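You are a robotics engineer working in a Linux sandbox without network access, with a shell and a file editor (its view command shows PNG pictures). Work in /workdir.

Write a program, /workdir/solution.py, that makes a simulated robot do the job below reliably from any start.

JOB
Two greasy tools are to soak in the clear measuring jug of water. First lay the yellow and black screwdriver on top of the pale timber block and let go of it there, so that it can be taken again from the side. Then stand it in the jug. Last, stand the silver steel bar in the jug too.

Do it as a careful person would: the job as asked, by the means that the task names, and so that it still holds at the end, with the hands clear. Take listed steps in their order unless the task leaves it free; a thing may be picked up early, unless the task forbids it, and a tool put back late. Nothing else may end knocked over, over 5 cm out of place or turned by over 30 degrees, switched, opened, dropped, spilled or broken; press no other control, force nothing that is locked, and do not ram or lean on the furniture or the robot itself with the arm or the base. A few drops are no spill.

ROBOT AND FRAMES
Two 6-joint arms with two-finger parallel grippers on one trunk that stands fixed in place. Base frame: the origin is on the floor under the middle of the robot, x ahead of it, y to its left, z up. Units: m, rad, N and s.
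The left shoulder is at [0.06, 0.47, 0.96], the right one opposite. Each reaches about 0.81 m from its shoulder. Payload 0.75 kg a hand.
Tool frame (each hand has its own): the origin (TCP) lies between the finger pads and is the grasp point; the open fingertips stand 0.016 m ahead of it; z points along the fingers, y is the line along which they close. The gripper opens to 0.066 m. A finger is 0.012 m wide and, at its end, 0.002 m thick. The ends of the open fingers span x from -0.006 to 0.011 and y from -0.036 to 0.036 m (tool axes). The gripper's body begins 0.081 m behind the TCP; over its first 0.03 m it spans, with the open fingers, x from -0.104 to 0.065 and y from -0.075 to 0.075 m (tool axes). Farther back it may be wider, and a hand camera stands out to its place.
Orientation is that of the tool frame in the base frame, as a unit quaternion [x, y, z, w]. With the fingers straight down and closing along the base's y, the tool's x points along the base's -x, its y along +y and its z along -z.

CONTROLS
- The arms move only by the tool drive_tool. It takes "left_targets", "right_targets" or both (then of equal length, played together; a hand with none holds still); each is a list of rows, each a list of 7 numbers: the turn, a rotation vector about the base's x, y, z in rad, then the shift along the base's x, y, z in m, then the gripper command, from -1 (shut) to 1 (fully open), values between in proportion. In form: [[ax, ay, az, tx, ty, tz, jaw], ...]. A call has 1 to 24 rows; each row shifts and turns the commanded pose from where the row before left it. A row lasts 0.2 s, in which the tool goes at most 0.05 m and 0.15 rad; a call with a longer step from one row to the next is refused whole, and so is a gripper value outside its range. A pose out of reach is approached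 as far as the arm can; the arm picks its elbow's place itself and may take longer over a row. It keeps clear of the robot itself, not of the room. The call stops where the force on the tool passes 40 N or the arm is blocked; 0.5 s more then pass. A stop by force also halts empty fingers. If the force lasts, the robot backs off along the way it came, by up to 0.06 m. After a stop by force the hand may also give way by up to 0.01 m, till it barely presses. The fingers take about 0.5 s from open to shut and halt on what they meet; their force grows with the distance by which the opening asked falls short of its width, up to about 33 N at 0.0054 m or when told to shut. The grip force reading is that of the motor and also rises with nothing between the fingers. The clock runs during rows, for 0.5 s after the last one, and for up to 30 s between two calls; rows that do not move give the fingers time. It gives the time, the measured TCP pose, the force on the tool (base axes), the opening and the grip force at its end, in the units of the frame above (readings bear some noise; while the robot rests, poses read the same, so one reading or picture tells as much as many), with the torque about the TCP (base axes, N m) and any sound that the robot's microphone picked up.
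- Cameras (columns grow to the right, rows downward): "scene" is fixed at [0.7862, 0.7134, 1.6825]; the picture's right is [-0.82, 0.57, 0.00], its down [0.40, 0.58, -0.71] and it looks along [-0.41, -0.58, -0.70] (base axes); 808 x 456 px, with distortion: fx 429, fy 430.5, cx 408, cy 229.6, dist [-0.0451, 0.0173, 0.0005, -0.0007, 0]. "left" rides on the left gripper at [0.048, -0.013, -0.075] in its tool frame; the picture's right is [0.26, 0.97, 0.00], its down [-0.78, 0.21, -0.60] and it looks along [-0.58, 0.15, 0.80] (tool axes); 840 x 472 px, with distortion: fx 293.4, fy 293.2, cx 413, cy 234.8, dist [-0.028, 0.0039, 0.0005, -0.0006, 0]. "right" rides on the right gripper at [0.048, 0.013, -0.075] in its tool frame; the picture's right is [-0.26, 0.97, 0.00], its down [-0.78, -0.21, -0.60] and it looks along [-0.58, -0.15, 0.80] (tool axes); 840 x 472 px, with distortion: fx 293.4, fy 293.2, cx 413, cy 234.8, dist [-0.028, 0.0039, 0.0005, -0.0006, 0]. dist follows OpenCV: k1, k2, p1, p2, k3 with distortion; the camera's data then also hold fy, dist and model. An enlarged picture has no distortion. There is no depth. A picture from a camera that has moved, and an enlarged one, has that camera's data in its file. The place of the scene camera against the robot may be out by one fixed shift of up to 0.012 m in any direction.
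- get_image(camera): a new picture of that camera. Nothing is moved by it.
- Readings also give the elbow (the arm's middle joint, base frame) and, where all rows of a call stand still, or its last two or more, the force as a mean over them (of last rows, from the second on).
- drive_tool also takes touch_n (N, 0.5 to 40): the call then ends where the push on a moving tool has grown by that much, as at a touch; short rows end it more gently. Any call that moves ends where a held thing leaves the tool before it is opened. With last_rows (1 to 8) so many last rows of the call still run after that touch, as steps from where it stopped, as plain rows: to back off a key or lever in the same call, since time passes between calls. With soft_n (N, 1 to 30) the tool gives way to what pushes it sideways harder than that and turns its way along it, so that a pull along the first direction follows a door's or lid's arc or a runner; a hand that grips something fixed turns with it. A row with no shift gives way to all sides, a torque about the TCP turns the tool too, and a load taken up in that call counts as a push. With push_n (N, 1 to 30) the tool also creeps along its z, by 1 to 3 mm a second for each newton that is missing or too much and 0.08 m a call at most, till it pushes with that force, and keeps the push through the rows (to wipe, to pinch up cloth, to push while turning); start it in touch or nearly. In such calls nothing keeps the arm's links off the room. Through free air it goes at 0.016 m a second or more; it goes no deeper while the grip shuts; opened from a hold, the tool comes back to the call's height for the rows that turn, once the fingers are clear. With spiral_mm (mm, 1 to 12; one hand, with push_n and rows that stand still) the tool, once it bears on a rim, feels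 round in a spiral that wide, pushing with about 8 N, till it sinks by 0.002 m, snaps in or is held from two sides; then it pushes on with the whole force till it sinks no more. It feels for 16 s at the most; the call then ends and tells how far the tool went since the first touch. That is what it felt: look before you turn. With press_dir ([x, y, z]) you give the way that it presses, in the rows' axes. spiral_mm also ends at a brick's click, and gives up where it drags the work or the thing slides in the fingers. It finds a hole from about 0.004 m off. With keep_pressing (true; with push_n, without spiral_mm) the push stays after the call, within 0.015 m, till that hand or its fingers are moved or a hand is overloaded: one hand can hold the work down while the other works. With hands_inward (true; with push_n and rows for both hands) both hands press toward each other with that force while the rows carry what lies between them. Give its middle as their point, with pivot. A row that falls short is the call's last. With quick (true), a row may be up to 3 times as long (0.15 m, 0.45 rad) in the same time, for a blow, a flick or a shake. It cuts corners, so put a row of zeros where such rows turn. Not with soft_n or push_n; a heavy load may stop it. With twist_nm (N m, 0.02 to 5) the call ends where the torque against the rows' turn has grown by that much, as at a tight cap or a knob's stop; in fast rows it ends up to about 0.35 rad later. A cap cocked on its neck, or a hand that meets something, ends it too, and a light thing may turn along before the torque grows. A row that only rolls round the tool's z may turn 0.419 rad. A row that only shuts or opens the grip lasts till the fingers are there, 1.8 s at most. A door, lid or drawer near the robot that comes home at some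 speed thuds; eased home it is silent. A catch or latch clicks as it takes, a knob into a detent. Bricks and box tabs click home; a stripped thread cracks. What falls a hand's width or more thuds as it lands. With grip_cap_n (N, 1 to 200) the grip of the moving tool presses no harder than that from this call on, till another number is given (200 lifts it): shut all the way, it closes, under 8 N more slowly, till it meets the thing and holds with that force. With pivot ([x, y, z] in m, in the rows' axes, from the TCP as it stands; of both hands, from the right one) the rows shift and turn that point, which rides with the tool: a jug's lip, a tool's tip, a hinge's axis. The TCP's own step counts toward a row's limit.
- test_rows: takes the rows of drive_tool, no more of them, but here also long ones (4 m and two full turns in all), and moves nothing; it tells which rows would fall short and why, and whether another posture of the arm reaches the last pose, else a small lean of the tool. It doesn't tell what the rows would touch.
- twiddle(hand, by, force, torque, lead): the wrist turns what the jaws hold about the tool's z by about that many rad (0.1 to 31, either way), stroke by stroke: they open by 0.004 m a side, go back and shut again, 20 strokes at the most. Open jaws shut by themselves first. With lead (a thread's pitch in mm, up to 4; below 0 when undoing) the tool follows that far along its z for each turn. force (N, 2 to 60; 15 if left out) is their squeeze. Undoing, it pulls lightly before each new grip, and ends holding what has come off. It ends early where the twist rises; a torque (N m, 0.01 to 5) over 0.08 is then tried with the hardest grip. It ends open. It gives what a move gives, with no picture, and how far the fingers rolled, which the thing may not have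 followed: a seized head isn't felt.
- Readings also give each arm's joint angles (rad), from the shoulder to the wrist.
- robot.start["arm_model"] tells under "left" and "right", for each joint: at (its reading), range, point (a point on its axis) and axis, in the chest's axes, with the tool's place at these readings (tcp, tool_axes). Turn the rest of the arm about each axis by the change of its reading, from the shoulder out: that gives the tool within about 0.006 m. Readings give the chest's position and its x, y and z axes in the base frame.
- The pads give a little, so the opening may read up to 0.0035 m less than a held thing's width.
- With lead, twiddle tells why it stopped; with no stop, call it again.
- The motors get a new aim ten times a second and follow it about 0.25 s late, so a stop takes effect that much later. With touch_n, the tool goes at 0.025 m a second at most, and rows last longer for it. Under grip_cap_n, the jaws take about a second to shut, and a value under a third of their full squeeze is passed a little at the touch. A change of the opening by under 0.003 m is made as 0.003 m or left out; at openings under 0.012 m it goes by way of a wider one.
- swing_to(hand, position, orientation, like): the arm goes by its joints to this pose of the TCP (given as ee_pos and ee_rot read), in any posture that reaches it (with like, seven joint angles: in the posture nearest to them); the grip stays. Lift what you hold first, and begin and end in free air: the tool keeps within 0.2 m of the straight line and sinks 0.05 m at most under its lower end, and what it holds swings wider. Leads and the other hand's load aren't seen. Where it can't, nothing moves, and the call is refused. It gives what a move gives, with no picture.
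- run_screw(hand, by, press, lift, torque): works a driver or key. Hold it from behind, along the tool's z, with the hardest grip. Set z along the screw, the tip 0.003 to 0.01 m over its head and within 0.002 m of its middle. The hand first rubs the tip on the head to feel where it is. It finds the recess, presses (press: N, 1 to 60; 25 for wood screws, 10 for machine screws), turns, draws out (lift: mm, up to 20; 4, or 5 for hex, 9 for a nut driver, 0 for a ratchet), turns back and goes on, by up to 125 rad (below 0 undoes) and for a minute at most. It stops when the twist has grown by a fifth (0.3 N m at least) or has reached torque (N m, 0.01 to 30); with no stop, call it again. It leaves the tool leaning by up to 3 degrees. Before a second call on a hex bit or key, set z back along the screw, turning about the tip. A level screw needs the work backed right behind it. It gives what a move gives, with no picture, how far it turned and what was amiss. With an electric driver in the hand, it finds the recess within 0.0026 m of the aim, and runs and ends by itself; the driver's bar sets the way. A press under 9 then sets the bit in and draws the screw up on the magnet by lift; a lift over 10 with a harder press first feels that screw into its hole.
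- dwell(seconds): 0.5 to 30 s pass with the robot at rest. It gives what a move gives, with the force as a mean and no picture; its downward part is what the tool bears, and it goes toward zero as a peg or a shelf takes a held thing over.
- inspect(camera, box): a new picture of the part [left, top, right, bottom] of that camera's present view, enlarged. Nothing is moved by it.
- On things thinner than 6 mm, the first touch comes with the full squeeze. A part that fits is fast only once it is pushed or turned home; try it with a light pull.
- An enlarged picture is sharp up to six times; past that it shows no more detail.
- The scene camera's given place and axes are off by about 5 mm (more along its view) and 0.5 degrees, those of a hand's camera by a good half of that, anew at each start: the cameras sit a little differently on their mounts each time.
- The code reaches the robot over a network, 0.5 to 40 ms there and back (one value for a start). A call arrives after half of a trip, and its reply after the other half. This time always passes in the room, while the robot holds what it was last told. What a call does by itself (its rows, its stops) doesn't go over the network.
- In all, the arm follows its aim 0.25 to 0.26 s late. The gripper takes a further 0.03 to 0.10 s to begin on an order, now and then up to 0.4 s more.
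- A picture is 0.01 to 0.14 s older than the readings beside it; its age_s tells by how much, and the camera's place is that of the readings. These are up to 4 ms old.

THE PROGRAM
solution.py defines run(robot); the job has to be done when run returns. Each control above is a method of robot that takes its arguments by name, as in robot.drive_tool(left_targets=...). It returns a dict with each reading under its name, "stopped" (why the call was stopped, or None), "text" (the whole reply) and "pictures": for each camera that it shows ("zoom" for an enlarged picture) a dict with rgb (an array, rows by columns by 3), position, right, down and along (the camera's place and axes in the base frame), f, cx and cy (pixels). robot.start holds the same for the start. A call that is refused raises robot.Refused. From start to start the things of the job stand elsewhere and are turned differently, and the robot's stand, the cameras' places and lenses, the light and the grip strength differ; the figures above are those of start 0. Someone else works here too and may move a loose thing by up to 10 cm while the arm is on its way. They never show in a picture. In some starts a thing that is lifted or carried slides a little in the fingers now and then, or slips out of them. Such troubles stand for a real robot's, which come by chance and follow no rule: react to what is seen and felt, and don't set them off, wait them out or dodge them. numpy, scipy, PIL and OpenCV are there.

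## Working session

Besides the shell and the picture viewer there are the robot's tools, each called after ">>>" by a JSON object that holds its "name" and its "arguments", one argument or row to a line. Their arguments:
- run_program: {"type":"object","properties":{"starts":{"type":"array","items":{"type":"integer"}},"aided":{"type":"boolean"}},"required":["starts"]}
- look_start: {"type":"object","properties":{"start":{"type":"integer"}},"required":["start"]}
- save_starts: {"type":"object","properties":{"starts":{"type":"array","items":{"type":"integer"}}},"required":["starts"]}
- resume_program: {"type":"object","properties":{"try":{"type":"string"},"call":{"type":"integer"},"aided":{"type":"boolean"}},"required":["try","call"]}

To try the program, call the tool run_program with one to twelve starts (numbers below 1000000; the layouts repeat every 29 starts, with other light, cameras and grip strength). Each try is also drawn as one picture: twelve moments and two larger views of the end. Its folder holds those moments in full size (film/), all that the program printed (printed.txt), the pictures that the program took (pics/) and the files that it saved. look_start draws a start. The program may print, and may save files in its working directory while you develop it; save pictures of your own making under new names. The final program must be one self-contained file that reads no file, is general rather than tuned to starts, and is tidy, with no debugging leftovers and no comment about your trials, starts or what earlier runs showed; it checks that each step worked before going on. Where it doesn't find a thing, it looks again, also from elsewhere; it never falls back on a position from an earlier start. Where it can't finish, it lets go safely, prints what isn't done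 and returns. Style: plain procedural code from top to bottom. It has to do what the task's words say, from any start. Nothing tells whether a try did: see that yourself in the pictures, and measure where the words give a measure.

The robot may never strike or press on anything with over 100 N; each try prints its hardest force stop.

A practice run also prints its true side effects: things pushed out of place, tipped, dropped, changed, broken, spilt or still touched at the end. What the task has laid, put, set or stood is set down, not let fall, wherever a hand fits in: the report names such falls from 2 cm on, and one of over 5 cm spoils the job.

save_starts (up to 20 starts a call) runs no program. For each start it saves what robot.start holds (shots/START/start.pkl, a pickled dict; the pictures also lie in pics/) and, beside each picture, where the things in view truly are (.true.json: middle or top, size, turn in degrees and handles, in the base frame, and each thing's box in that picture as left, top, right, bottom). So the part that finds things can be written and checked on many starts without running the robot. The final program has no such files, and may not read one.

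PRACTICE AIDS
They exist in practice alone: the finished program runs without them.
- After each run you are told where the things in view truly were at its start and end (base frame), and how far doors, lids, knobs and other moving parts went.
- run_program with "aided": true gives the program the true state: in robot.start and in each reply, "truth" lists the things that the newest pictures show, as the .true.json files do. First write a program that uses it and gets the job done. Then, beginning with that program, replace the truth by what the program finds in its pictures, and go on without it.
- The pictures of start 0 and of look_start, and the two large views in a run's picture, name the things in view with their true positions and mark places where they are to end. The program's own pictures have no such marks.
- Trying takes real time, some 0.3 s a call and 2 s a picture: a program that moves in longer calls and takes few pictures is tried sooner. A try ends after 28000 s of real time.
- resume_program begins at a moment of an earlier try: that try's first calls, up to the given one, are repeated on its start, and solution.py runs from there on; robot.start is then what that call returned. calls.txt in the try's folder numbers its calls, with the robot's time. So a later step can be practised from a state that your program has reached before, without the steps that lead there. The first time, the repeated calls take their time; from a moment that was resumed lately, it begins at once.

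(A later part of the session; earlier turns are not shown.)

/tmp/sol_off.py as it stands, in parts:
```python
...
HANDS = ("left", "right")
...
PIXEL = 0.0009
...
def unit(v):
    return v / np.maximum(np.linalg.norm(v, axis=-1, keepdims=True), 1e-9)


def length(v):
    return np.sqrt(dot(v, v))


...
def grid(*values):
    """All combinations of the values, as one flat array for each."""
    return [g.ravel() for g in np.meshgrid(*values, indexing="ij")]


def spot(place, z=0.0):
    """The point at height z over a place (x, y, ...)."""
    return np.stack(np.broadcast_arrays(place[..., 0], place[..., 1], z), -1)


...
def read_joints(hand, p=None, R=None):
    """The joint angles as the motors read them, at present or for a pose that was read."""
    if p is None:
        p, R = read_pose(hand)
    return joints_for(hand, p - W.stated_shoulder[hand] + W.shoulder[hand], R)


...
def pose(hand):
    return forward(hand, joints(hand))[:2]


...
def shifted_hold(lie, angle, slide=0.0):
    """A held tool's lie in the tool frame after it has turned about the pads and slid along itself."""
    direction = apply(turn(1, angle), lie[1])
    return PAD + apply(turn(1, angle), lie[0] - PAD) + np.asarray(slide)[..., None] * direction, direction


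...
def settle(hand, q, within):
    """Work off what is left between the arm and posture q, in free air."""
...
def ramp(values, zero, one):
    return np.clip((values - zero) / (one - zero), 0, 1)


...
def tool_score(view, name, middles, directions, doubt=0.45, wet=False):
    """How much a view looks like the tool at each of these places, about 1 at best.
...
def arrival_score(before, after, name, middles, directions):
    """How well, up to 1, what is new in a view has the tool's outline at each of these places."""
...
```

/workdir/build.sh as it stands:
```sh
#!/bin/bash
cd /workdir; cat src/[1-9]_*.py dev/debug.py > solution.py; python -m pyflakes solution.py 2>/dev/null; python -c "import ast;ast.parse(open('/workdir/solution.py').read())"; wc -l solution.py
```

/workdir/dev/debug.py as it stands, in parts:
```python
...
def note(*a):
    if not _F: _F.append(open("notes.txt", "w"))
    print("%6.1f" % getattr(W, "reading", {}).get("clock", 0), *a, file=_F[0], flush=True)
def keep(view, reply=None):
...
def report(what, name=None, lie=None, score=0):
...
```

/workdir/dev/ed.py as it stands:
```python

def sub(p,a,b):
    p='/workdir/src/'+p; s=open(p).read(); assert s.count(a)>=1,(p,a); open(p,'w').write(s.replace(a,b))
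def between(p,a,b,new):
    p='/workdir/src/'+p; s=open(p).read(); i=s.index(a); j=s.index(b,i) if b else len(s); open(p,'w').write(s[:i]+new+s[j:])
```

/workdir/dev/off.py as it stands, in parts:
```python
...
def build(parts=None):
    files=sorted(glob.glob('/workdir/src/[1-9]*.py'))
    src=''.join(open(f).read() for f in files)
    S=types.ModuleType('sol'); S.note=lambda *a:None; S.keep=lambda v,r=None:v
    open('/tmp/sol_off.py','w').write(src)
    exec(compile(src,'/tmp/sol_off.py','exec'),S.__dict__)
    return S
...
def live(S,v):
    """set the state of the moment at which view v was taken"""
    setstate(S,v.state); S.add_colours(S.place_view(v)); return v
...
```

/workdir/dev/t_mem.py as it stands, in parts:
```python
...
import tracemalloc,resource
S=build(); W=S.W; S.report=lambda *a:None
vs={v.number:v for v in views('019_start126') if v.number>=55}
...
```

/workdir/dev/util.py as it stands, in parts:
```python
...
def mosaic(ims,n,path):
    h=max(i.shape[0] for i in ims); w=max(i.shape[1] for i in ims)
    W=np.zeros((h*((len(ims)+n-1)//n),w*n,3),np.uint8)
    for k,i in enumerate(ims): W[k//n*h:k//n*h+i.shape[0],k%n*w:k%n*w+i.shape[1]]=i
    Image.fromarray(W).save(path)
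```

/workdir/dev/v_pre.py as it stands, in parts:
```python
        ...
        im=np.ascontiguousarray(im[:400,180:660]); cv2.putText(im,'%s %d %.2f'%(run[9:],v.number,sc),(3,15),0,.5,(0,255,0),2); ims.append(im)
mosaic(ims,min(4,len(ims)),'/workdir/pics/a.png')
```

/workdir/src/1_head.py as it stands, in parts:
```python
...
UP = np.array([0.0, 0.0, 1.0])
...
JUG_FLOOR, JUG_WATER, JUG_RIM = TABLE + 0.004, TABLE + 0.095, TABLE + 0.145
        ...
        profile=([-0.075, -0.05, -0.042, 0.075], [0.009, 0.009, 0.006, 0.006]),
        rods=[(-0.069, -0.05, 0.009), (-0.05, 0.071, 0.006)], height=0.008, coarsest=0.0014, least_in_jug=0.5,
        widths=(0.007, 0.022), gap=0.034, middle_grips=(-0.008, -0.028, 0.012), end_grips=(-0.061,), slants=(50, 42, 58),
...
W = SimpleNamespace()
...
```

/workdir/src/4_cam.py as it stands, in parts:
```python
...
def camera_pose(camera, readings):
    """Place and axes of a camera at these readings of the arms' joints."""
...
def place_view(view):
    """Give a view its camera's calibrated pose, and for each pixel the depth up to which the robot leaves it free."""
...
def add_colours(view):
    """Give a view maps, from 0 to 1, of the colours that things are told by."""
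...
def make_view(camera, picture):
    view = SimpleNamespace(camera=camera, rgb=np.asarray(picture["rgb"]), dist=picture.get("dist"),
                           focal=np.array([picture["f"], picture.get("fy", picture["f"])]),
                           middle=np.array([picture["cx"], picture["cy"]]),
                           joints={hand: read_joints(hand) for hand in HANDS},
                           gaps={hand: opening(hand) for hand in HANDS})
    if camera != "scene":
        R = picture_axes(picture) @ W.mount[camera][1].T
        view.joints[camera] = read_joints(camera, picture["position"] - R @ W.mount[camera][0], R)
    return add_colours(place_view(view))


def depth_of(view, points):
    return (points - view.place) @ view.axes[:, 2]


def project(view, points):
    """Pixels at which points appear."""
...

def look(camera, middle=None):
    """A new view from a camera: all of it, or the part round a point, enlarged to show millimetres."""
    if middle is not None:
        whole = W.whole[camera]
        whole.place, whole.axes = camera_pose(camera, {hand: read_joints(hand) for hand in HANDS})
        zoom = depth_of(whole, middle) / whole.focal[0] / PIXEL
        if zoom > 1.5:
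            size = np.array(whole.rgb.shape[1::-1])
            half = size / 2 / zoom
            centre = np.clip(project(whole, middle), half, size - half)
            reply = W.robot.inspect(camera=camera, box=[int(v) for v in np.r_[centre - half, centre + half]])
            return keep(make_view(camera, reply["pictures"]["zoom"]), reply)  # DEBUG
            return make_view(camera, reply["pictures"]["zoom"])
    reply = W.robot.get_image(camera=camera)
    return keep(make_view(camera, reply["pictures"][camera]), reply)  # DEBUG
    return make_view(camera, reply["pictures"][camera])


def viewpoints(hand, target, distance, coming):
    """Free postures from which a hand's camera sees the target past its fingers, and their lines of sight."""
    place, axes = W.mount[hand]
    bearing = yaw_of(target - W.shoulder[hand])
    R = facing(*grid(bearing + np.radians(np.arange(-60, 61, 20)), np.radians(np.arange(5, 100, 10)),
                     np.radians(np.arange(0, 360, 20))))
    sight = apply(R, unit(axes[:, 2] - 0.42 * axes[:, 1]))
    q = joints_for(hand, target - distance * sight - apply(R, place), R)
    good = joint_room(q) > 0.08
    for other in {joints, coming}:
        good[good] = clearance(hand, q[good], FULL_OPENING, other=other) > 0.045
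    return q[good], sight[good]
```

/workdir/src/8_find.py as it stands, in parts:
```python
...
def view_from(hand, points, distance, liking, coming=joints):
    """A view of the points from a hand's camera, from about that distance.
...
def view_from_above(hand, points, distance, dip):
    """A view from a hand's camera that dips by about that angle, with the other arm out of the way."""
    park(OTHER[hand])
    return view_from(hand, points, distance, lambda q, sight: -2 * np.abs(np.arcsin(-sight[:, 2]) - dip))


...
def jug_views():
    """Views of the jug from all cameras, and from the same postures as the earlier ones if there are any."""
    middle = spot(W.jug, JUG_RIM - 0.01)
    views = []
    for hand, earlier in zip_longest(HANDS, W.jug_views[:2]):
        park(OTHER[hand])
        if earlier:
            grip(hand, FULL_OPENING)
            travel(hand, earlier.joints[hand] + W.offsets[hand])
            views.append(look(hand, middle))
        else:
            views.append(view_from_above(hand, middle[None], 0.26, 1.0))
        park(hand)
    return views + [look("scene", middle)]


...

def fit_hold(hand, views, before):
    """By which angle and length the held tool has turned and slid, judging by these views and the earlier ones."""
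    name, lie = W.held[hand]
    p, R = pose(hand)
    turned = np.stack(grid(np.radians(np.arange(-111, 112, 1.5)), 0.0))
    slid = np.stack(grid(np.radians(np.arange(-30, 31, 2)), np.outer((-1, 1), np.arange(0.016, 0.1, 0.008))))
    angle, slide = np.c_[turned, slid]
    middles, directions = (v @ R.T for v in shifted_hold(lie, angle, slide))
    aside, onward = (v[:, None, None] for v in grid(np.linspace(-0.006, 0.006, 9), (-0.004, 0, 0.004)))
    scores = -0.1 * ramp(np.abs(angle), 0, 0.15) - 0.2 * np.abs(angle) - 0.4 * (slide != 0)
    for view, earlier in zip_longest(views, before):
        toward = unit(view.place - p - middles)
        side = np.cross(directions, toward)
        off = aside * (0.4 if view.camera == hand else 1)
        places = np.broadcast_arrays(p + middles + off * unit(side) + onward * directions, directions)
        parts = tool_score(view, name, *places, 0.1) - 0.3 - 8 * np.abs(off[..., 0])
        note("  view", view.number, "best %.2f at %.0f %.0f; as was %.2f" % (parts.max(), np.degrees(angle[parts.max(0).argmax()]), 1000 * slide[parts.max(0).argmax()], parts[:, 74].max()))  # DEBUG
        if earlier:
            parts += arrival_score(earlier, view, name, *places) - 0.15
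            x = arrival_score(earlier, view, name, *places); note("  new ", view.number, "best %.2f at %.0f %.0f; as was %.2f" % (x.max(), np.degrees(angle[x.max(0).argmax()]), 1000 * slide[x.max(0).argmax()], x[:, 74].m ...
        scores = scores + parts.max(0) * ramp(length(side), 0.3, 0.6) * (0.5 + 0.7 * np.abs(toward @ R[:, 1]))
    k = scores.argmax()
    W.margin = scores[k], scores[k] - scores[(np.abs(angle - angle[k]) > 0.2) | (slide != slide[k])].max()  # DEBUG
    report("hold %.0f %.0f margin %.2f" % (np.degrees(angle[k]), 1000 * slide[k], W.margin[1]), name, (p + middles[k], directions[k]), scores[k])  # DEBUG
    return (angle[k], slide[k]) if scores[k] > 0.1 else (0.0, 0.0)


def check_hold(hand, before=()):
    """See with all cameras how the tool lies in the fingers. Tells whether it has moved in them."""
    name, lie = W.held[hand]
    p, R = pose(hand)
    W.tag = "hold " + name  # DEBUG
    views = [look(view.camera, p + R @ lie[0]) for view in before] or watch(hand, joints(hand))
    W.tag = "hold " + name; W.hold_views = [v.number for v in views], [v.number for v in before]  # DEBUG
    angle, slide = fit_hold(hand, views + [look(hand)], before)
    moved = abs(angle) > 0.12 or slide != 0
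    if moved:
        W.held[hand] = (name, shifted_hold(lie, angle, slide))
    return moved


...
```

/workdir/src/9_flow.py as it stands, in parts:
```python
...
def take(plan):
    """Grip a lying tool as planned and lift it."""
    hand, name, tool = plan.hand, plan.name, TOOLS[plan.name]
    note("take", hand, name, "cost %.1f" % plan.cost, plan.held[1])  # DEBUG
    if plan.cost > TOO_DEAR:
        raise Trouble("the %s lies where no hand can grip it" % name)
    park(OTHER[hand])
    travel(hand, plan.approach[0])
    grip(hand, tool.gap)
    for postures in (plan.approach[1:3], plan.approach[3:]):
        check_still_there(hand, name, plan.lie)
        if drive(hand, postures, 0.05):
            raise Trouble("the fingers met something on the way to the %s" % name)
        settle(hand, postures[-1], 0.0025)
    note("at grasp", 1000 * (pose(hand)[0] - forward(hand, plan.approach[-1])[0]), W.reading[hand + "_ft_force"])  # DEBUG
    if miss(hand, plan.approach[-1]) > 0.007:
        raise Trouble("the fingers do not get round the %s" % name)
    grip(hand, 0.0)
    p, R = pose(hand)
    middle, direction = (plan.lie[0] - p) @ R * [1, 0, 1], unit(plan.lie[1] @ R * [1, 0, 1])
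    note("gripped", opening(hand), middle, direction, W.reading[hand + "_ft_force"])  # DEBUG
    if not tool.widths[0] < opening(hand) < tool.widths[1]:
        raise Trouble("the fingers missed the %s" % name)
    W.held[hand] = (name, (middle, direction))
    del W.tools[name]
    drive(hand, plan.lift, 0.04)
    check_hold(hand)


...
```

```bash
cd /workdir; python - <<'EOF'
import glob,re
rows=[]
for f in sorted(glob.glob('runs/01[6-9]_*/notes.txt')):
    L=open(f).read().split('\n')
    for i,l in enumerate(L):
        if 'at grasp' in l:
            n=0
            while 'settle' in L[i-1-n]: n+=1
            a=[float(x) for x in re.findall(r'-?\d+\.?\d*',l)]
            g=[x for x in L[i+1:i+3] if 'gripped' in x]
            if not g: continue
            b=[float(x) for x in re.findall(r'-?\d+\.?\d*',g[0])]
            rows.append((b[-1],a[-1],a[3],n,b[1],f[5:18]))
rows.sort(reverse=True)
print(len(rows))
for r in rows[:14]: print(r)
print(sorted(rows,key=lambda r:-r[1])[:8])
print([r for r in rows if r[3]>2])
EOF
```

```text
125
(13.9, 11.5, 2.549, 4, 0.0172, '017_start103/')
(13.2, 14.4, 1.922, 4, 0.0168, '017_start110/')
(12.8, 11.2, 1.158, 1, 0.0295, '019_start126/')
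(12.5, 11.1, 0.874, 1, 0.0171, '019_start110/')
(11.8, 12.8, 1.015, 4, 0.017, '017_start108/')
(11.7, 6.5, -0.113, 1, 0.0304, '017_start96/n')
(11.4, 6.7, -0.201, 1, 0.0266, '018_start1/no')
(10.8, 5.7, 1.983, 1, 0.0104, '019_start142/')
(10.3, 6.7, -0.295, 1, 0.0101, '019_start119/')
(10.2, 13.8, 1.072, 1, 0.0294, '019_start140/')
(10.1, 7.0, 1.315, 1, 0.0103, '016_start27/n')
(10.0, 6.8, 1.684, 1, 0.0306, '017_start104/')
(10.0, 5.9, 2.099, 1, 0.0103, '016_start19/n')
(9.9, 7.6, 0.86, 1, 0.0104, '019_start143/')
[(4.4, 18.4, 3.098, 4, 0.017, '019_start119/'), (13.2, 14.4, 1.922, 4, 0.0168, '017_start110/'), (10.2, 13.8, 1.072, 1, 0.0294, '019_start140/'), (11.8, 12.8, 1.015, 4, 0.017, '017_start108/'), (8.4, 12.3, 0.364, 1, 0.0169, '018_start2/no'), (9.6, 12.1, 1.905, 4, 0.0171, '019_start143/'), (13.9, 11.5, 2.549, 4, 0.0172, '017_start103/'), (12.8, 11.2, 1.158, 1, 0.0295, '019_start126/')]
[(13.9, 11.5, 2.549, 4, 0.0172, '017_start103/'), (13.2, 14.4, 1.922, 4, 0.0168, '017_start110/'), (11.8, 12.8, 1.015, 4, 0.017, '017_start108/'), (9.6, 12.1, 1.905, 4, 0.0171, '019_start143/'), (7.7, 5.1, -0.182, 3, 0.017, '016_start27/n'), (5.3, 6.4, 1.635, 3, 0.0291, '019_start116/'), (4.4, 18.4, 3.098, 4, 0.017, '019_start119/'), (0.2, 1.6, 0.771, 3, 0.0312, '017_start104/'), (0.1, -7.2, -0.458, 3, 0.0322, '017_start98/n')]
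```

```bash
cd /workdir/dev && cat > /tmp/e.py <<'EOF'
from ed import *
sub('8_find.py','''    middle = spot(W.jug, JUG_RIM - 0.01)
    views = []
''','''    middle = spot(W.jug, JUG_RIM - 0.01)
    lean = W.tools["screwdriver"][1] if "screwdriver" in W.tools else UP
    views = []
''')
sub('8_find.py','views.append(view_from_above(hand, middle[None], 0.26, 1.0))','views.append(view_from(hand, middle[None], 0.26, lambda _, sight: 2.5 * length(np.cross(sight, lean)) - 3 * sight[:, 2]))')
sub('1_head.py','least_in_jug=0.5,','least_in_jug=0.33,')
between('8_find.py','def fit_hold(','def check_hold(','''def hold_score(view, earlier, name, middles, directions, play):
    """How much a view speaks for the tool at each of these places, allowing for that much play to the sides."""
    side = unit(np.cross(directions, view.place - middles))
    scores = []
    for aside, onward in zip(*grid(np.linspace(-play, play, 9), (-0.004, 0, 0.004))):
        places = middles + aside * side + onward * directions, directions
        scores.append(tool_score(view, name, *places, 0.1) - 0.3 - 8 * abs(aside))
        if earlier:
            scores[-1] += arrival_score(earlier, view, name, *places) - 0.15
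    return np.max(scores, 0)


def fit_hold(hand, views, before):
    """By which angle and length the held tool has turned and slid, judging by these views and the earlier ones."""
    name, lie = W.held[hand]
    p, R = pose(hand)
    turned = np.stack(grid(np.radians(np.arange(-111, 112, 1.5)), 0.0))
    slid = np.stack(grid(np.radians(np.arange(-30, 31, 2)), np.outer((-1, 1), np.arange(0.016, 0.1, 0.008))))
    angle, slide = np.c_[turned, slid]
    middles, directions = (v @ R.T for v in shifted_hold(lie, angle, slide))
    scores = -0.1 * ramp(np.abs(angle), 0, 0.15) - 0.2 * np.abs(angle) - 0.4 * (slide != 0)
    for view, earlier in zip_longest(views, before):
        toward = unit(view.place - p - middles)
        weights = ramp(length(np.cross(directions, toward)), 0.3, 0.6) * (0.5 + 0.7 * np.abs(toward @ R[:, 1]))
        scores = scores + weights * hold_score(view, earlier, name, p + middles, directions, 0.0024 if view.camera == hand else 0.006)
    k = scores.argmax()
    W.margin = scores[k], scores[k] - scores[(np.abs(angle - angle[k]) > 0.2) | (slide != slide[k])].max()  # DEBUG
    report("hold %.0f %.0f margin %.2f" % (np.degrees(angle[k]), 1000 * slide[k], W.margin[1]), name, (p + middles[k], directions[k]), scores[k])  # DEBUG
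    return (angle[k], slide[k]) if scores[k] > 0.1 else (0.0, 0.0)


''')
sub('9_flow.py','''    for postures in (plan.approach[1:3], plan.approach[3:]):
''','''    for postures, within in ((plan.approach[1:3], 0.0025), (plan.approach[3:], 0.004)):
''')
sub('9_flow.py','settle(hand, postures[-1], 0.0025)','settle(hand, postures[-1], within)')
EOF
PYTHONPATH=. python /tmp/e.py; sed -i 's/S.report=lambda \*a:None/S.report=lambda *a:print(a[0],a[-1])/' t_mem.py; python t_mem.py; cd ..; grep -h -A1 'view 57' runs/019_start126/notes.txt; du -sh runs/0* | sort -h | tail -3
```

```text
hold 0 0 margin 0.59 1.9556119437301462
hold 15 MB 7.5 s (np.float64(0.0), np.float64(0.0))
standing 70 MB 3.1 s 3.2705727045229964
view 4 MB 0.0 s 48
jug 8 MB 1.3 s [ 0.551 -0.137  3.24 ]
block 14 MB 0.7 s [0.334 0.044 1.646]
panel 2 MB 0.1 s [0.587 0.182 0.   ]
bar 29 MB 2.9 s 0.7426604143877028
driver 14 MB 0.9 s 0.5729227807954553
injug 4 MB 2.5 s 0.7459387189286718
barinjug 40 MB 0.7 s 0.22388537185532706
aside 9 MB 1.3 s 0.8407298405243083
view_from 4 MB 0.2 s None
view MB 20.706503 rss 304.352
 316.2   view 57 best 0.41 at 0 24; as was 0.36
127M	runs/016_start27
166M	runs/019_start140
278M	runs/018_start110
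```

```bash
cd /workdir/dev && cat > /tmp/e.py <<'EOF'
from ed import *
sub('4_cam.py','    return add_colours(place_view(view))\n','    return place_view(view)\n')
between('4_cam.py','def look(camera','def viewpoints(','''def zoom_box(camera, middle):
    """The part of a camera's picture round a point that shows millimetres when enlarged, or None if all of it does."""
    whole = W.whole[camera]
    whole.place, whole.axes = camera_pose(camera, {hand: read_joints(hand) for hand in HANDS})
    zoom = depth_of(whole, middle) / whole.focal[0] / PIXEL
    if zoom < 1.5:
        return None
    size = np.array(whole.rgb.shape[1::-1])
    half = size / 2 / zoom
    centre = np.clip(project(whole, middle), half, size - half)
    return [int(v) for v in np.r_[centre - half, centre + half]]


def look(camera, middle=None):
    """A new view from a camera: all of it, or the part round a point."""
    box = None if middle is None else zoom_box(camera, middle)
    reply = W.robot.inspect(camera=camera, box=box) if box else W.robot.get_image(camera=camera)
    view = add_colours(make_view(camera, reply["pictures"]["zoom" if box else camera]))
    keep(view, reply)  # DEBUG
    return view


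''')
EOF
PYTHONPATH=. python /tmp/e.py; cd ..; rm -rf runs/00* runs/01[0-5]_* runs/018_start110/view*; ./build.sh; cat >> dev/debug.py <<'EOF'
_run = run
def run(robot):
    _run(robot)
    import resource
    note("rss", resource.getrusage(resource.RUSAGE_SELF).ru_maxrss // 1000, "cpu", time.process_time(), "real", time.time() - _T0)
EOF
./build.sh
```

```text
1763 solution.py
1768 solution.py
```

>>> {"name": "run_program", "arguments": {
  "starts": [122,126,140,119,135,120,123,124,125,127,128,130],
  "aided": true
}}

```text
start 122: the program ran to its end; ended at 394 s after 169 calls; force stops 0; side effects: none; picture: runs/020_start122/film.png
truly, at the start (base frame, m): cross screwdriver middle [0.368, 0.228, 0.875], turned -171.0 degrees; small pale timber block middle [0.331, 0.075, 0.92], turned 5.0 degrees; measuring jug middle [0.581, -0.203, 0.932], turned 81.0 degrees; extension bar middle [0.302, -0.283, 0.869], turned 127.0 degrees; line main switch middle [0.538, 0.042, 0.932], turned to 90.0 degrees (shut 0.0, open 90.0); conveyor start button middle [0.532, 0.22, 0.929], slid to -0.0 (shut 0.0, open 0.004); counter zero button middle [0.532, 0.094, 0.929], slid to -0.0 (shut 0.0, open 0.004)
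truly, at the end (base frame, m): cross screwdriver middle [0.575, -0.22, 0.954], turned 60.0 degrees; small pale timber block middle [0.331, 0.075, 0.92], turned 5.0 degrees; measuring jug middle [0.581, -0.202, 0.932], turned 81.0 degrees; extension bar middle [0.582, -0.197, 0.931], turned -24.0 degrees; syringe plunger middle [0.63, 0.522, 0.876], slid to -0.0 (shut 0.0, open 0.066); syringe plunger middle [0.633, 0.553, 0.876], slid to -0.0 (shut 0.0, open 0.066); syringe plunger middle [0.636, 0.581, 0.876], slid to -0.0 (shut 0.0, open 0.066); syringe plunger middle [0.63, 0.622, 0.876], slid to -0.0 (shut 0.0, open 0.066); syringe middle [0.651, 0.521, 0.875], turned -98.0 degrees; blue tote tray middle [0.635, 0.585, 0.882], turned -90.0 degrees
truly, parts that move: line main switch turns from 0 (shut) to 90 (open) degrees: 90 at the start, 90 to 90 on the way, 90 at the end; conveyor start button slides from 0 (shut) to 4 (open) mm: -0 at the start, -0 to -0 on the way, -0 at the end; counter zero button slides from 0 (shut) to 4 (open) mm: -0 at the start, -0 to -0 on the way, -0 at the end; syringe plunger slides from 0 (shut) to 66 (open) mm: -0 at the start, -0 to -0 on the way, -0 at the end; conveyor stop button slides from 0 (shut) to 4 (open) mm: -0 at the start, -0 to -0 on the way, -0 at the end; jog button slides from 0 (shut) to 4 (open) mm: -0 at the start, -0 to -0 on the way, -0 at the end; speed dial turns from 0 (shut) to 100 (open) degrees: 50 at the start, 50 to 50 on the way, 50 at the end; conveyor emergency stop slides from 0 (shut) to 8 (open) mm: 0 at the start, 0 to 0 on the way, 0 at the end
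trouble: the screwdriver is no longer where it was

start 126: the program ran to its end; ended at 354 s after 154 calls; force stops 0; side effects: none; picture: runs/020_start126/film.png
truly, at the start (base frame, m): cross screwdriver middle [0.515, 0.32, 0.875], turned -92.0 degrees; small pale timber block middle [0.338, 0.052, 0.92], turned 95.0 degrees; measuring jug middle [0.564, -0.128, 0.932], turned 6.0 degrees; extension bar middle [0.541, -0.265, 0.869], turned 21.0 degrees; conveyor start button middle [0.582, 0.27, 0.929], slid to -0.0 (shut 0.0, open 0.004)
truly, at the end (base frame, m): cross screwdriver middle [0.546, -0.134, 0.953], turned 72.0 degrees; small pale timber block middle [0.338, 0.052, 0.92], turned 95.0 degrees; measuring jug middle [0.564, -0.128, 0.932], turned 6.0 degrees; extension bar middle [0.562, -0.107, 0.938], turned -88.0 degrees
truly, parts that move: conveyor start button slides from 0 (shut) to 4 (open) mm: -0 at the start, -0 to -0 on the way, -0 at the end; conveyor stop button slides from 0 (shut) to 4 (open) mm: -0 at the start, -0 to -0 on the way, -0 at the end; jog button slides from 0 (shut) to 4 (open) mm: -0 at the start, -0 to -0 on the way, -0 at the end; counter zero button slides from 0 (shut) to 4 (open) mm: -0 at the start, -0 to -0 on the way, -0 at the end; line main switch turns from 0 (shut) to 90 (open) degrees: 90 at the start, 90 to 90 on the way, 90 at the end; speed dial turns from 0 (shut) to 100 (open) degrees: 50 at the start, 50 to 50 on the way, 50 at the end; loading table right drawer slides from 0 (shut) to 340 (open) mm: 0 at the start, 0 to 0 on the way, 0 at the end; conveyor emergency stop slides from 0 (shut) to 8 (open) mm: 0 at the start, 0 to 0 on the way, 0 at the end

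start 140: the program ran to its end; ended at 353 s after 151 calls; force stops 0; side effects: none; picture: runs/020_start140/film.png
truly, at the start (base frame, m): cross screwdriver middle [0.381, 0.33, 0.875], turned -5.0 degrees; small pale timber block middle [0.343, 0.135, 0.92], turned 101.0 degrees; measuring jug middle [0.589, -0.036, 0.932], turned -156.0 degrees; extension bar middle [0.465, -0.256, 0.869], turned 4.0 degrees; conveyor start button middle [0.532, 0.32, 0.929], slid to -0.0 (shut 0.0, open 0.004); conveyor stop button middle [0.532, 0.278, 0.929], slid to -0.0 (shut 0.0, open 0.004); jog button middle [0.532, 0.236, 0.929], slid to -0.0 (shut 0.0, open 0.004); counter zero button middle [0.532, 0.194, 0.929], slid to -0.0 (shut 0.0, open 0.004)
truly, at the end (base frame, m): cross screwdriver middle [0.587, -0.047, 0.952], turned 117.0 degrees; small pale timber block middle [0.343, 0.135, 0.92], turned 101.0 degrees; measuring jug middle [0.589, -0.036, 0.932], turned -156.0 degrees; extension bar middle [0.594, -0.023, 0.926], turned 28.0 degrees; conveyor start button middle [0.532, 0.32, 0.929], slid to -0.0 (shut 0.0, open 0.004); conveyor stop button middle [0.532, 0.278, 0.929], slid to -0.0 (shut 0.0, open 0.004); jog button middle [0.532, 0.236, 0.929], slid to -0.0 (shut 0.0, open 0.004)
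truly, parts that move: conveyor start button slides from 0 (shut) to 4 (open) mm: -0 at the start, -0 to -0 on the way, -0 at the end; conveyor stop button slides from 0 (shut) to 4 (open) mm: -0 at the start, -0 to -0 on the way, -0 at the end; jog button slides from 0 (shut) to 4 (open) mm: -0 at the start, -0 to -0 on the way, -0 at the end; counter zero button slides from 0 (shut) to 4 (open) mm: -0 at the start, -0 to -0 on the way, -0 at the end; line main switch turns from 0 (shut) to 90 (open) degrees: 90 at the start, 90 to 90 on the way, 90 at the end; speed dial turns from 0 (shut) to 100 (open) degrees: 50 at the start, 50 to 50 on the way, 50 at the end; conveyor emergency stop slides from 0 (shut) to 8 (open) mm: 0 at the start, 0 to 0 on the way, 0 at the end; loading table right drawer slides from 0 (shut) to 340 (open) mm: 0 at the start, 0 to 0 on the way, 0 at the end

start 119: the program ran to its end; ended at 473 s after 211 calls; force stops 0; side effects: none; picture: runs/020_start119/film.png
truly, at the start (base frame, m): cross screwdriver middle [0.558, 0.274, 0.875], turned -106.0 degrees; small pale timber block middle [0.373, 0.068, 0.92], turned 68.0 degrees; measuring jug middle [0.597, -0.147, 0.932], turned 38.0 degrees; extension bar middle [0.328, -0.202, 0.869], turned -75.0 degrees
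truly, at the end (base frame, m): cross screwdriver middle [0.582, -0.159, 0.954], turned 19.0 degrees; small pale timber block middle [0.373, 0.068, 0.92], turned 68.0 degrees; measuring jug middle [0.597, -0.147, 0.932], turned 38.0 degrees; extension bar middle [0.611, -0.142, 0.938], turned 170.0 degrees
truly, parts that move: conveyor start button slides from 0 (shut) to 4 (open) mm: -0 at the start, -0 to -0 on the way, -0 at the end; conveyor stop button slides from 0 (shut) to 4 (open) mm: -0 at the start, -0 to -0 on the way, -0 at the end; jog button slides from 0 (shut) to 4 (open) mm: -0 at the start, -0 to -0 on the way, -0 at the end; counter zero button slides from 0 (shut) to 4 (open) mm: -0 at the start, -0 to -0 on the way, -0 at the end; line main switch turns from 0 (shut) to 90 (open) degrees: 90 at the start, 90 to 90 on the way, 90 at the end; loading table right drawer slides from 0 (shut) to 340 (open) mm: 0 at the start, 0 to 0 on the way, 0 at the end; speed dial turns from 0 (shut) to 100 (open) degrees: 50 at the start, 50 to 50 on the way, 50 at the end; conveyor emergency stop slides from 0 (shut) to 8 (open) mm: 0 at the start, 0 to 0 on the way, 0 at the end

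start 135: the program ran to its end; ended at 522 s after 243 calls; force stops 0; side effects: none; picture: runs/020_start135/film.png
truly, at the start (base frame, m): cross screwdriver middle [0.46, 0.407, 0.875], turned 98.0 degrees; small pale timber block middle [0.321, 0.047, 0.92], turned -95.0 degrees; measuring jug middle [0.619, -0.084, 0.932], turned -11.0 degrees; extension bar middle [0.388, -0.181, 0.869], turned -164.0 degrees; line main switch middle [0.538, 0.142, 0.932], turned to 90.0 degrees (shut 0.0, open 90.0); counter zero button middle [0.532, 0.194, 0.929], slid to -0.0 (shut 0.0, open 0.004); jog button middle [0.532, 0.236, 0.929], slid to -0.0 (shut 0.0, open 0.004); conveyor stop button middle [0.532, 0.278, 0.929], slid to -0.0 (shut 0.0, open 0.004); conveyor start button middle [0.532, 0.32, 0.929], slid to -0.0 (shut 0.0, open 0.004); conveyor emergency stop middle [0.63, 0.142, 0.951], slid to 0.0 (shut 0.0, open 0.008)
truly, at the end (base frame, m): cross screwdriver middle [0.576, -0.071, 0.961], turned -5.0 degrees; small pale timber block middle [0.321, 0.047, 0.92], turned -95.0 degrees; measuring jug middle [0.619, -0.084, 0.932], turned -11.0 degrees; extension bar middle [0.6, -0.092, 0.939], turned -120.0 degrees; conveyor start button middle [0.532, 0.32, 0.929], slid to -0.0 (shut 0.0, open 0.004); conveyor stop button middle [0.532, 0.278, 0.929], slid to -0.0 (shut 0.0, open 0.004); jog button middle [0.532, 0.236, 0.929], slid to -0.0 (shut 0.0, open 0.004)
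truly, parts that move: line main switch turns from 0 (shut) to 90 (open) degrees: 90 at the start, 90 to 90 on the way, 90 at the end; counter zero button slides from 0 (shut) to 4 (open) mm: -0 at the start, -0 to -0 on the way, -0 at the end; jog button slides from 0 (shut) to 4 (open) mm: -0 at the start, -0 to -0 on the way, -0 at the end; conveyor stop button slides from 0 (shut) to 4 (open) mm: -0 at the start, -0 to -0 on the way, -0 at the end; conveyor start button slides from 0 (shut) to 4 (open) mm: -0 at the start, -0 to -0 on the way, -0 at the end; conveyor emergency stop slides from 0 (shut) to 8 (open) mm: 0 at the start, 0 to 0 on the way, 0 at the end; speed dial turns from 0 (shut) to 100 (open) degrees: 50 at the start, 50 to 50 on the way, 50 at the end; loading table right drawer slides from 0 (shut) to 340 (open) mm: 0 at the start, 0 to 0 on the way, 0 at the end
trouble: the screwdriver slipped out of the fingers
trouble: the screwdriver slipped out of the fingers

start 120: the program ran to its end; ended at 116 s after 67 calls; force stops 0; side effects: none; picture: runs/020_start120/film.png
truly, at the start (base frame, m): cross screwdriver middle [0.494, 0.426, 0.875], turned -125.0 degrees; small pale timber block middle [0.313, 0.047, 0.92], turned 100.0 degrees; measuring jug middle [0.538, -0.048, 0.932], turned 58.0 degrees; extension bar middle [0.482, -0.189, 0.869], turned -179.0 degrees; line main switch middle [0.588, 0.142, 0.932], turned to 90.0 degrees (shut 0.0, open 90.0); counter zero button middle [0.582, 0.194, 0.929], slid to -0.0 (shut 0.0, open 0.004); jog button middle [0.582, 0.236, 0.929], slid to -0.0 (shut 0.0, open 0.004); conveyor stop button middle [0.582, 0.278, 0.929], slid to -0.0 (shut 0.0, open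 0.004)
truly, at the end (base frame, m): cross screwdriver middle [0.494, 0.426, 0.875], turned -125.0 degrees; small pale timber block middle [0.313, 0.047, 0.92], turned 100.0 degrees; measuring jug middle [0.538, -0.048, 0.932], turned 58.0 degrees; extension bar middle [0.482, -0.189, 0.869], turned -179.0 degrees; conveyor start button middle [0.582, 0.32, 0.929], slid to -0.0 (shut 0.0, open 0.004); conveyor stop button middle [0.582, 0.278, 0.929], slid to -0.0 (shut 0.0, open 0.004)
truly, parts that move: line main switch turns from 0 (shut) to 90 (open) degrees: 90 at the start, 90 to 90 on the way, 90 at the end; counter zero button slides from 0 (shut) to 4 (open) mm: -0 at the start, -0 to -0 on the way, -0 at the end; jog button slides from 0 (shut) to 4 (open) mm: -0 at the start, -0 to -0 on the way, -0 at the end; conveyor stop button slides from 0 (shut) to 4 (open) mm: -0 at the start, -0 to -0 on the way, -0 at the end; conveyor start button slides from 0 (shut) to 4 (open) mm: -0 at the start, -0 to -0 on the way, -0 at the end; speed dial turns from 0 (shut) to 100 (open) degrees: 50 at the start, 50 to 50 on the way, 50 at the end; conveyor emergency stop slides from 0 (shut) to 8 (open) mm: 0 at the start, 0 to 0 on the way, 0 at the end
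trouble: the block is not to be seen
trouble: the block is not to be seen
trouble: the block is not to be seen
Not done: finding the block and the jug, laying the screwdriver on the block, standing the screwdriver in the jug, standing the bar in the jug (the block is not to be seen).

start 123: the program ran to its end; ended at 486 s after 234 calls; force stops 0; side effects: none; picture: runs/020_start123/film.png
truly, at the start (base frame, m): cross screwdriver middle [0.426, 0.346, 0.875], turned 112.0 degrees; small pale timber block middle [0.302, 0.102, 0.92], turned 6.0 degrees; measuring jug middle [0.406, -0.137, 0.932], turned -59.0 degrees; extension bar middle [0.308, -0.294, 0.869], turned -6.0 degrees; jog button middle [0.532, 0.136, 0.929], slid to -0.0 (shut 0.0, open 0.004); counter zero button middle [0.532, 0.094, 0.929], slid to -0.0 (shut 0.0, open 0.004); conveyor stop button middle [0.532, 0.178, 0.929], slid to -0.0 (shut 0.0, open 0.004); conveyor start button middle [0.532, 0.22, 0.929], slid to -0.0 (shut 0.0, open 0.004); line main switch middle [0.538, 0.042, 0.932], turned to 90.0 degrees (shut 0.0, open 90.0); speed dial middle [0.617, 0.11, 0.933], turned to 50.0 degrees (shut 0.0, open 100.0); conveyor emergency stop middle [0.63, 0.042, 0.951], slid to 0.0 (shut 0.0, open 0.008)
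truly, at the end (base frame, m): cross screwdriver middle [0.377, -0.088, 0.963], turned -48.0 degrees; small pale timber block middle [0.302, 0.102, 0.92], turned 6.0 degrees; measuring jug middle [0.407, -0.137, 0.932], turned -59.0 degrees; extension bar middle [0.418, -0.113, 0.937], turned -148.0 degrees; syringe plunger middle [0.633, 0.553, 0.876], slid to -0.0 (shut 0.0, open 0.066)
truly, parts that move: jog button slides from 0 (shut) to 4 (open) mm: -0 at the start, -0 to -0 on the way, -0 at the end; counter zero button slides from 0 (shut) to 4 (open) mm: -0 at the start, -0 to -0 on the way, -0 at the end; conveyor stop button slides from 0 (shut) to 4 (open) mm: -0 at the start, -0 to -0 on the way, -0 at the end; conveyor start button slides from 0 (shut) to 4 (open) mm: -0 at the start, -0 to -0 on the way, -0 at the end; line main switch turns from 0 (shut) to 90 (open) degrees: 90 at the start, 90 to 90 on the way, 90 at the end; speed dial turns from 0 (shut) to 100 (open) degrees: 50 at the start, 50 to 50 on the way, 50 at the end; conveyor emergency stop slides from 0 (shut) to 8 (open) mm: 0 at the start, 0 to 0 on the way, 0 at the end; syringe plunger slides from 0 (shut) to 66 (open) mm: -0 at the start, -0 to -0 on the way, -0 at the end
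trouble: the screwdriver slipped out of the fingers
trouble: the screwdriver slipped out of the fingers

start 124: the program ran to its end; ended at 365 s after 152 calls; force stops 0; side effects: none; picture: runs/020_start124/film.png
truly, at the start (base frame, m): cross screwdriver middle [0.524, 0.447, 0.875], turned -59.0 degrees; small pale timber block middle [0.297, 0.105, 0.92], turned 92.0 degrees; measuring jug middle [0.531, -0.017, 0.932], turned -72.0 degrees; extension bar middle [0.307, -0.15, 0.869], turned 126.0 degrees; jog button middle [0.582, 0.236, 0.929], slid to -0.0 (shut 0.0, open 0.004); counter zero button middle [0.582, 0.194, 0.929], slid to -0.0 (shut 0.0, open 0.004); conveyor stop button middle [0.582, 0.278, 0.929], slid to -0.0 (shut 0.0, open 0.004); line main switch middle [0.588, 0.142, 0.932], turned to 90.0 degrees (shut 0.0, open 90.0); conveyor start button middle [0.582, 0.32, 0.929], slid to -0.0 (shut 0.0, open 0.004)
truly, at the end (base frame, m): cross screwdriver middle [0.52, 0.002, 0.954], turned 24.0 degrees; small pale timber block middle [0.297, 0.105, 0.92], turned 92.0 degrees; measuring jug middle [0.53, -0.017, 0.932], turned -72.0 degrees; extension bar middle [0.528, -0.014, 0.927], turned 23.0 degrees; conveyor start button middle [0.582, 0.32, 0.929], slid to -0.0 (shut 0.0, open 0.004); conveyor stop button middle [0.582, 0.278, 0.929], slid to -0.0 (shut 0.0, open 0.004)
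truly, parts that move: jog button slides from 0 (shut) to 4 (open) mm: -0 at the start, -0 to -0 on the way, -0 at the end; counter zero button slides from 0 (shut) to 4 (open) mm: -0 at the start, -0 to -0 on the way, -0 at the end; conveyor stop button slides from 0 (shut) to 4 (open) mm: -0 at the start, -0 to -0 on the way, -0 at the end; line main switch turns from 0 (shut) to 90 (open) degrees: 90 at the start, 90 to 90 on the way, 90 at the end; conveyor start button slides from 0 (shut) to 4 (open) mm: -0 at the start, -0 to -0 on the way, -0 at the end; speed dial turns from 0 (shut) to 100 (open) degrees: 50 at the start, 50 to 50 on the way, 50 at the end; conveyor emergency stop slides from 0 (shut) to 8 (open) mm: 0 at the start, 0 to 0 on the way, 0 at the end; loading table right drawer slides from 0 (shut) to 340 (open) mm: 0 at the start, 0 to 0 on the way, 0 at the end

start 125: the program ran to its end; ended at 476 s after 211 calls; force stops 0; side effects: none; picture: runs/020_start125/film.png
truly, at the start (base frame, m): cross screwdriver middle [0.33, 0.314, 0.875], turned 73.0 degrees; small pale timber block middle [0.263, -0.022, 0.92], turned -93.0 degrees; measuring jug middle [0.441, -0.048, 0.932], turned 92.0 degrees; extension bar middle [0.414, -0.328, 0.869], turned -53.0 degrees; line main switch middle [0.538, 0.042, 0.932], turned to 90.0 degrees (shut 0.0, open 90.0); conveyor start button middle [0.532, 0.22, 0.929], slid to -0.0 (shut 0.0, open 0.004); counter zero button middle [0.532, 0.094, 0.929], slid to -0.0 (shut 0.0, open 0.004)
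truly, at the end (base frame, m): cross screwdriver middle [0.449, -0.058, 0.952], turned -169.0 degrees; small pale timber block middle [0.263, -0.022, 0.92], turned -93.0 degrees; measuring jug middle [0.442, -0.049, 0.932], turned 92.0 degrees; extension bar middle [0.458, -0.085, 0.936], turned -163.0 degrees
truly, parts that move: line main switch turns from 0 (shut) to 90 (open) degrees: 90 at the start, 90 to 90 on the way, 90 at the end; conveyor start button slides from 0 (shut) to 4 (open) mm: -0 at the start, -0 to -0 on the way, -0 at the end; counter zero button slides from 0 (shut) to 4 (open) mm: -0 at the start, -0 to -0 on the way, -0 at the end; syringe plunger slides from 0 (shut) to 66 (open) mm: -0 at the start, -0 to -0 on the way, -0 at the end; conveyor stop button slides from 0 (shut) to 4 (open) mm: -0 at the start, -0 to -0 on the way, -0 at the end; jog button slides from 0 (shut) to 4 (open) mm: -0 at the start, -0 to -0 on the way, -0 at the end; speed dial turns from 0 (shut) to 100 (open) degrees: 50 at the start, 50 to 50 on the way, 50 at the end; conveyor emergency stop slides from 0 (shut) to 8 (open) mm: 0 at the start, 0 to 0 on the way, 0 at the end
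trouble: the bar is no longer where it was

start 127: the program ran to its end; ended at 340 s after 160 calls; force stops 0; side effects: none; picture: runs/020_start127/film.png
truly, at the start (base frame, m): cross screwdriver middle [0.37, 0.417, 0.875], turned -113.0 degrees; small pale timber block middle [0.31, 0.194, 0.92], turned -21.0 degrees; measuring jug middle [0.495, -0.029, 0.932], turned -155.0 degrees; extension bar middle [0.35, -0.254, 0.869], turned -27.0 degrees; counter zero button middle [0.532, 0.194, 0.929], slid to -0.0 (shut 0.0, open 0.004); jog button middle [0.532, 0.236, 0.929], slid to -0.0 (shut 0.0, open 0.004); conveyor stop button middle [0.532, 0.278, 0.929], slid to -0.0 (shut 0.0, open 0.004); line main switch middle [0.538, 0.142, 0.932], turned to 90.0 degrees (shut 0.0, open 90.0); conveyor start button middle [0.532, 0.32, 0.929], slid to -0.0 (shut 0.0, open 0.004); speed dial middle [0.617, 0.21, 0.933], turned to 50.0 degrees (shut 0.0, open 100.0); conveyor emergency stop middle [0.63, 0.142, 0.951], slid to 0.0 (shut 0.0, open 0.008)
truly, at the end (base frame, m): cross screwdriver middle [0.492, -0.032, 0.952], turned -30.0 degrees; small pale timber block middle [0.31, 0.194, 0.92], turned -22.0 degrees; measuring jug middle [0.495, -0.029, 0.932], turned -155.0 degrees; extension bar middle [0.537, -0.004, 0.939], turned -115.0 degrees; conveyor start button middle [0.532, 0.32, 0.929], slid to -0.0 (shut 0.0, open 0.004); conveyor stop button middle [0.532, 0.278, 0.929], slid to -0.0 (shut 0.0, open 0.004); jog button middle [0.532, 0.236, 0.929], slid to -0.0 (shut 0.0, open 0.004); syringe plunger middle [0.63, 0.622, 0.876], slid to -0.0 (shut 0.0, open 0.066)
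truly, parts that move: counter zero button slides from 0 (shut) to 4 (open) mm: -0 at the start, -0 to -0 on the way, -0 at the end; jog button slides from 0 (shut) to 4 (open) mm: -0 at the start, -0 to -0 on the way, -0 at the end; conveyor stop button slides from 0 (shut) to 4 (open) mm: -0 at the start, -0 to -0 on the way, -0 at the end; line main switch turns from 0 (shut) to 90 (open) degrees: 90 at the start, 90 to 90 on the way, 90 at the end; conveyor start button slides from 0 (shut) to 4 (open) mm: -0 at the start, -0 to -0 on the way, -0 at the end; speed dial turns from 0 (shut) to 100 (open) degrees: 50 at the start, 50 to 50 on the way, 50 at the end; conveyor emergency stop slides from 0 (shut) to 8 (open) mm: 0 at the start, 0 to 0 on the way, 0 at the end; syringe plunger slides from 0 (shut) to 66 (open) mm: -0 at the start, -0 to -0 on the way, -0 at the end
trouble: the screwdriver is no longer where it was

start 128: the program ran to its end; ended at 407 s after 196 calls; force stops 0; side effects: none; picture: runs/020_start128/film.png
truly, at the start (base frame, m): cross screwdriver middle [0.349, 0.323, 0.875], turned 139.0 degrees; small pale timber block middle [0.341, 0.027, 0.92], turned -116.0 degrees; measuring jug middle [0.551, -0.038, 0.932], turned 69.0 degrees; extension bar middle [0.407, -0.244, 0.869], turned -160.0 degrees; conveyor start button middle [0.532, 0.27, 0.929], slid to -0.0 (shut 0.0, open 0.004); conveyor stop button middle [0.532, 0.228, 0.929], slid to -0.0 (shut 0.0, open 0.004); jog button middle [0.532, 0.186, 0.929], slid to -0.0 (shut 0.0, open 0.004); syringe plunger middle [0.63, 0.572, 0.876], slid to -0.0 (shut 0.0, open 0.066)
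truly, at the end (base frame, m): cross screwdriver middle [0.526, -0.029, 0.963], turned -43.0 degrees; small pale timber block middle [0.341, 0.027, 0.92], turned -116.0 degrees; measuring jug middle [0.551, -0.038, 0.932], turned 69.0 degrees; extension bar middle [0.57, -0.03, 0.938], turned -118.0 degrees; conveyor start button middle [0.532, 0.27, 0.929], slid to -0.0 (shut 0.0, open 0.004); syringe plunger middle [0.63, 0.572, 0.876], slid to -0.0 (shut 0.0, open 0.066)
truly, parts that move: conveyor start button slides from 0 (shut) to 4 (open) mm: -0 at the start, -0 to -0 on the way, -0 at the end; conveyor stop button slides from 0 (shut) to 4 (open) mm: -0 at the start, -0 to -0 on the way, -0 at the end; jog button slides from 0 (shut) to 4 (open) mm: -0 at the start, -0 to -0 on the way, -0 at the end; syringe plunger slides from 0 (shut) to 66 (open) mm: -0 at the start, -0 to -0 on the way, -0 at the end; counter zero button slides from 0 (shut) to 4 (open) mm: -0 at the start, -0 to -0 on the way, -0 at the end; line main switch turns from 0 (shut) to 90 (open) degrees: 90 at the start, 90 to 90 on the way, 90 at the end; speed dial turns from 0 (shut) to 100 (open) degrees: 50 at the start, 50 to 50 on the way, 50 at the end; conveyor emergency stop slides from 0 (shut) to 8 (open) mm: 0 at the start, 0 to 0 on the way, 0 at the end
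trouble: the bar slipped out of the fingers
trouble: the bar slipped out of the fingers

start 130: the program ran to its end; ended at 476 s after 206 calls; force stops 0; side effects: none; picture: runs/020_start130/film.png
truly, at the start (base frame, m): cross screwdriver middle [0.391, 0.403, 0.875], turned -65.0 degrees; small pale timber block middle [0.355, 0.101, 0.92], turned -176.0 degrees; measuring jug middle [0.583, -0.095, 0.932], turned 29.0 degrees; extension bar middle [0.327, -0.217, 0.869], turned -153.0 degrees; counter zero button middle [0.532, 0.144, 0.929], slid to -0.0 (shut 0.0, open 0.004); line main switch middle [0.538, 0.092, 0.932], turned to 90.0 degrees (shut 0.0, open 90.0); jog button middle [0.532, 0.186, 0.929], slid to -0.0 (shut 0.0, open 0.004); conveyor stop button middle [0.532, 0.228, 0.929], slid to -0.0 (shut 0.0, open 0.004); conveyor start button middle [0.532, 0.27, 0.929], slid to -0.0 (shut 0.0, open 0.004); conveyor emergency stop middle [0.63, 0.092, 0.951], slid to 0.0 (shut 0.0, open 0.008); speed dial middle [0.617, 0.16, 0.933], turned to 50.0 degrees (shut 0.0, open 100.0)
truly, at the end (base frame, m): cross screwdriver middle [0.562, -0.103, 0.952], turned 38.0 degrees; small pale timber block middle [0.355, 0.101, 0.92], turned -176.0 degrees; measuring jug middle [0.583, -0.095, 0.932], turned 29.0 degrees; extension bar middle [0.577, -0.088, 0.928], turned -46.0 degrees; conveyor start button middle [0.532, 0.27, 0.929], slid to -0.0 (shut 0.0, open 0.004); syringe plunger middle [0.63, 0.572, 0.876], slid to -0.0 (shut 0.0, open 0.066); conveyor stop button middle [0.532, 0.228, 0.929], slid to -0.0 (shut 0.0, open 0.004)
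truly, parts that move: counter zero button slides from 0 (shut) to 4 (open) mm: -0 at the start, -0 to -0 on the way, -0 at the end; line main switch turns from 0 (shut) to 90 (open) degrees: 90 at the start, 90 to 90 on the way, 90 at the end; jog button slides from 0 (shut) to 4 (open) mm: -0 at the start, -0 to -0 on the way, -0 at the end; conveyor stop button slides from 0 (shut) to 4 (open) mm: -0 at the start, -0 to -0 on the way, -0 at the end; conveyor start button slides from 0 (shut) to 4 (open) mm: -0 at the start, -0 to -0 on the way, -0 at the end; conveyor emergency stop slides from 0 (shut) to 8 (open) mm: 0 at the start, 0 to 0 on the way, 0 at the end; speed dial turns from 0 (shut) to 100 (open) degrees: 50 at the start, 50 to 50 on the way, 50 at the end; syringe plunger slides from 0 (shut) to 66 (open) mm: -0 at the start, -0 to -0 on the way, -0 at the end
trouble: the bar slipped out of the fingers
```

```bash
cd /workdir/dev; cat > v_wood.py <<'EOF'
from off import *
S=build(); W=S.W
ims=[]
vs=views(sys.argv[1])[:int(sys.argv[2])]
for v in vs:
    live(S,v); ims+= [cv2.resize(v.rgb,(560,315))]
print(W.cast)
for v in vs: ims+=[cv2.resize(np.repeat((v.wood*255).astype(np.uint8)[...,None],3,2),(560,315))]
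mosaic(ims,len(vs),'/workdir/pics/a.png')
EOF
rm -f ../pics/a.png; python v_wood.py 020_start120 3; grep -h rss ../runs/020_*/notes.txt
```

```text
{'left': array([-0.022, -0.069], dtype=float32), 'right': array([-0.118, -0.174], dtype=float32), 'scene': array([-0.01 , -0.041], dtype=float32)}
 472.8 rss 310 cpu 107.367907125 real 888.8849258422852
 115.9 rss 199 cpu 7.806848097 real 162.64348125457764
 393.6 rss 308 cpu 79.424731518 real 719.0169253349304
 486.1 rss 342 cpu 96.566289875 real 893.3798887729645
 365.4 rss 309 cpu 72.703719359 real 657.0465888977051
 476.3 rss 308 cpu 112.48112605 real 928.4004924297333
 353.9 rss 310 cpu 70.409382638 real 640.6244292259216
 339.7 rss 309 cpu 68.606384142 real 652.4209883213043
 406.5 rss 333 cpu 78.072058803 real 752.9831504821777
 475.5 rss 308 cpu 105.779238984 real 874.4431946277618
 521.6 rss 309 cpu 111.288922622 real 959.1344542503357
 353.1 rss 309 cpu 76.538232298 real 650.0729522705078
```

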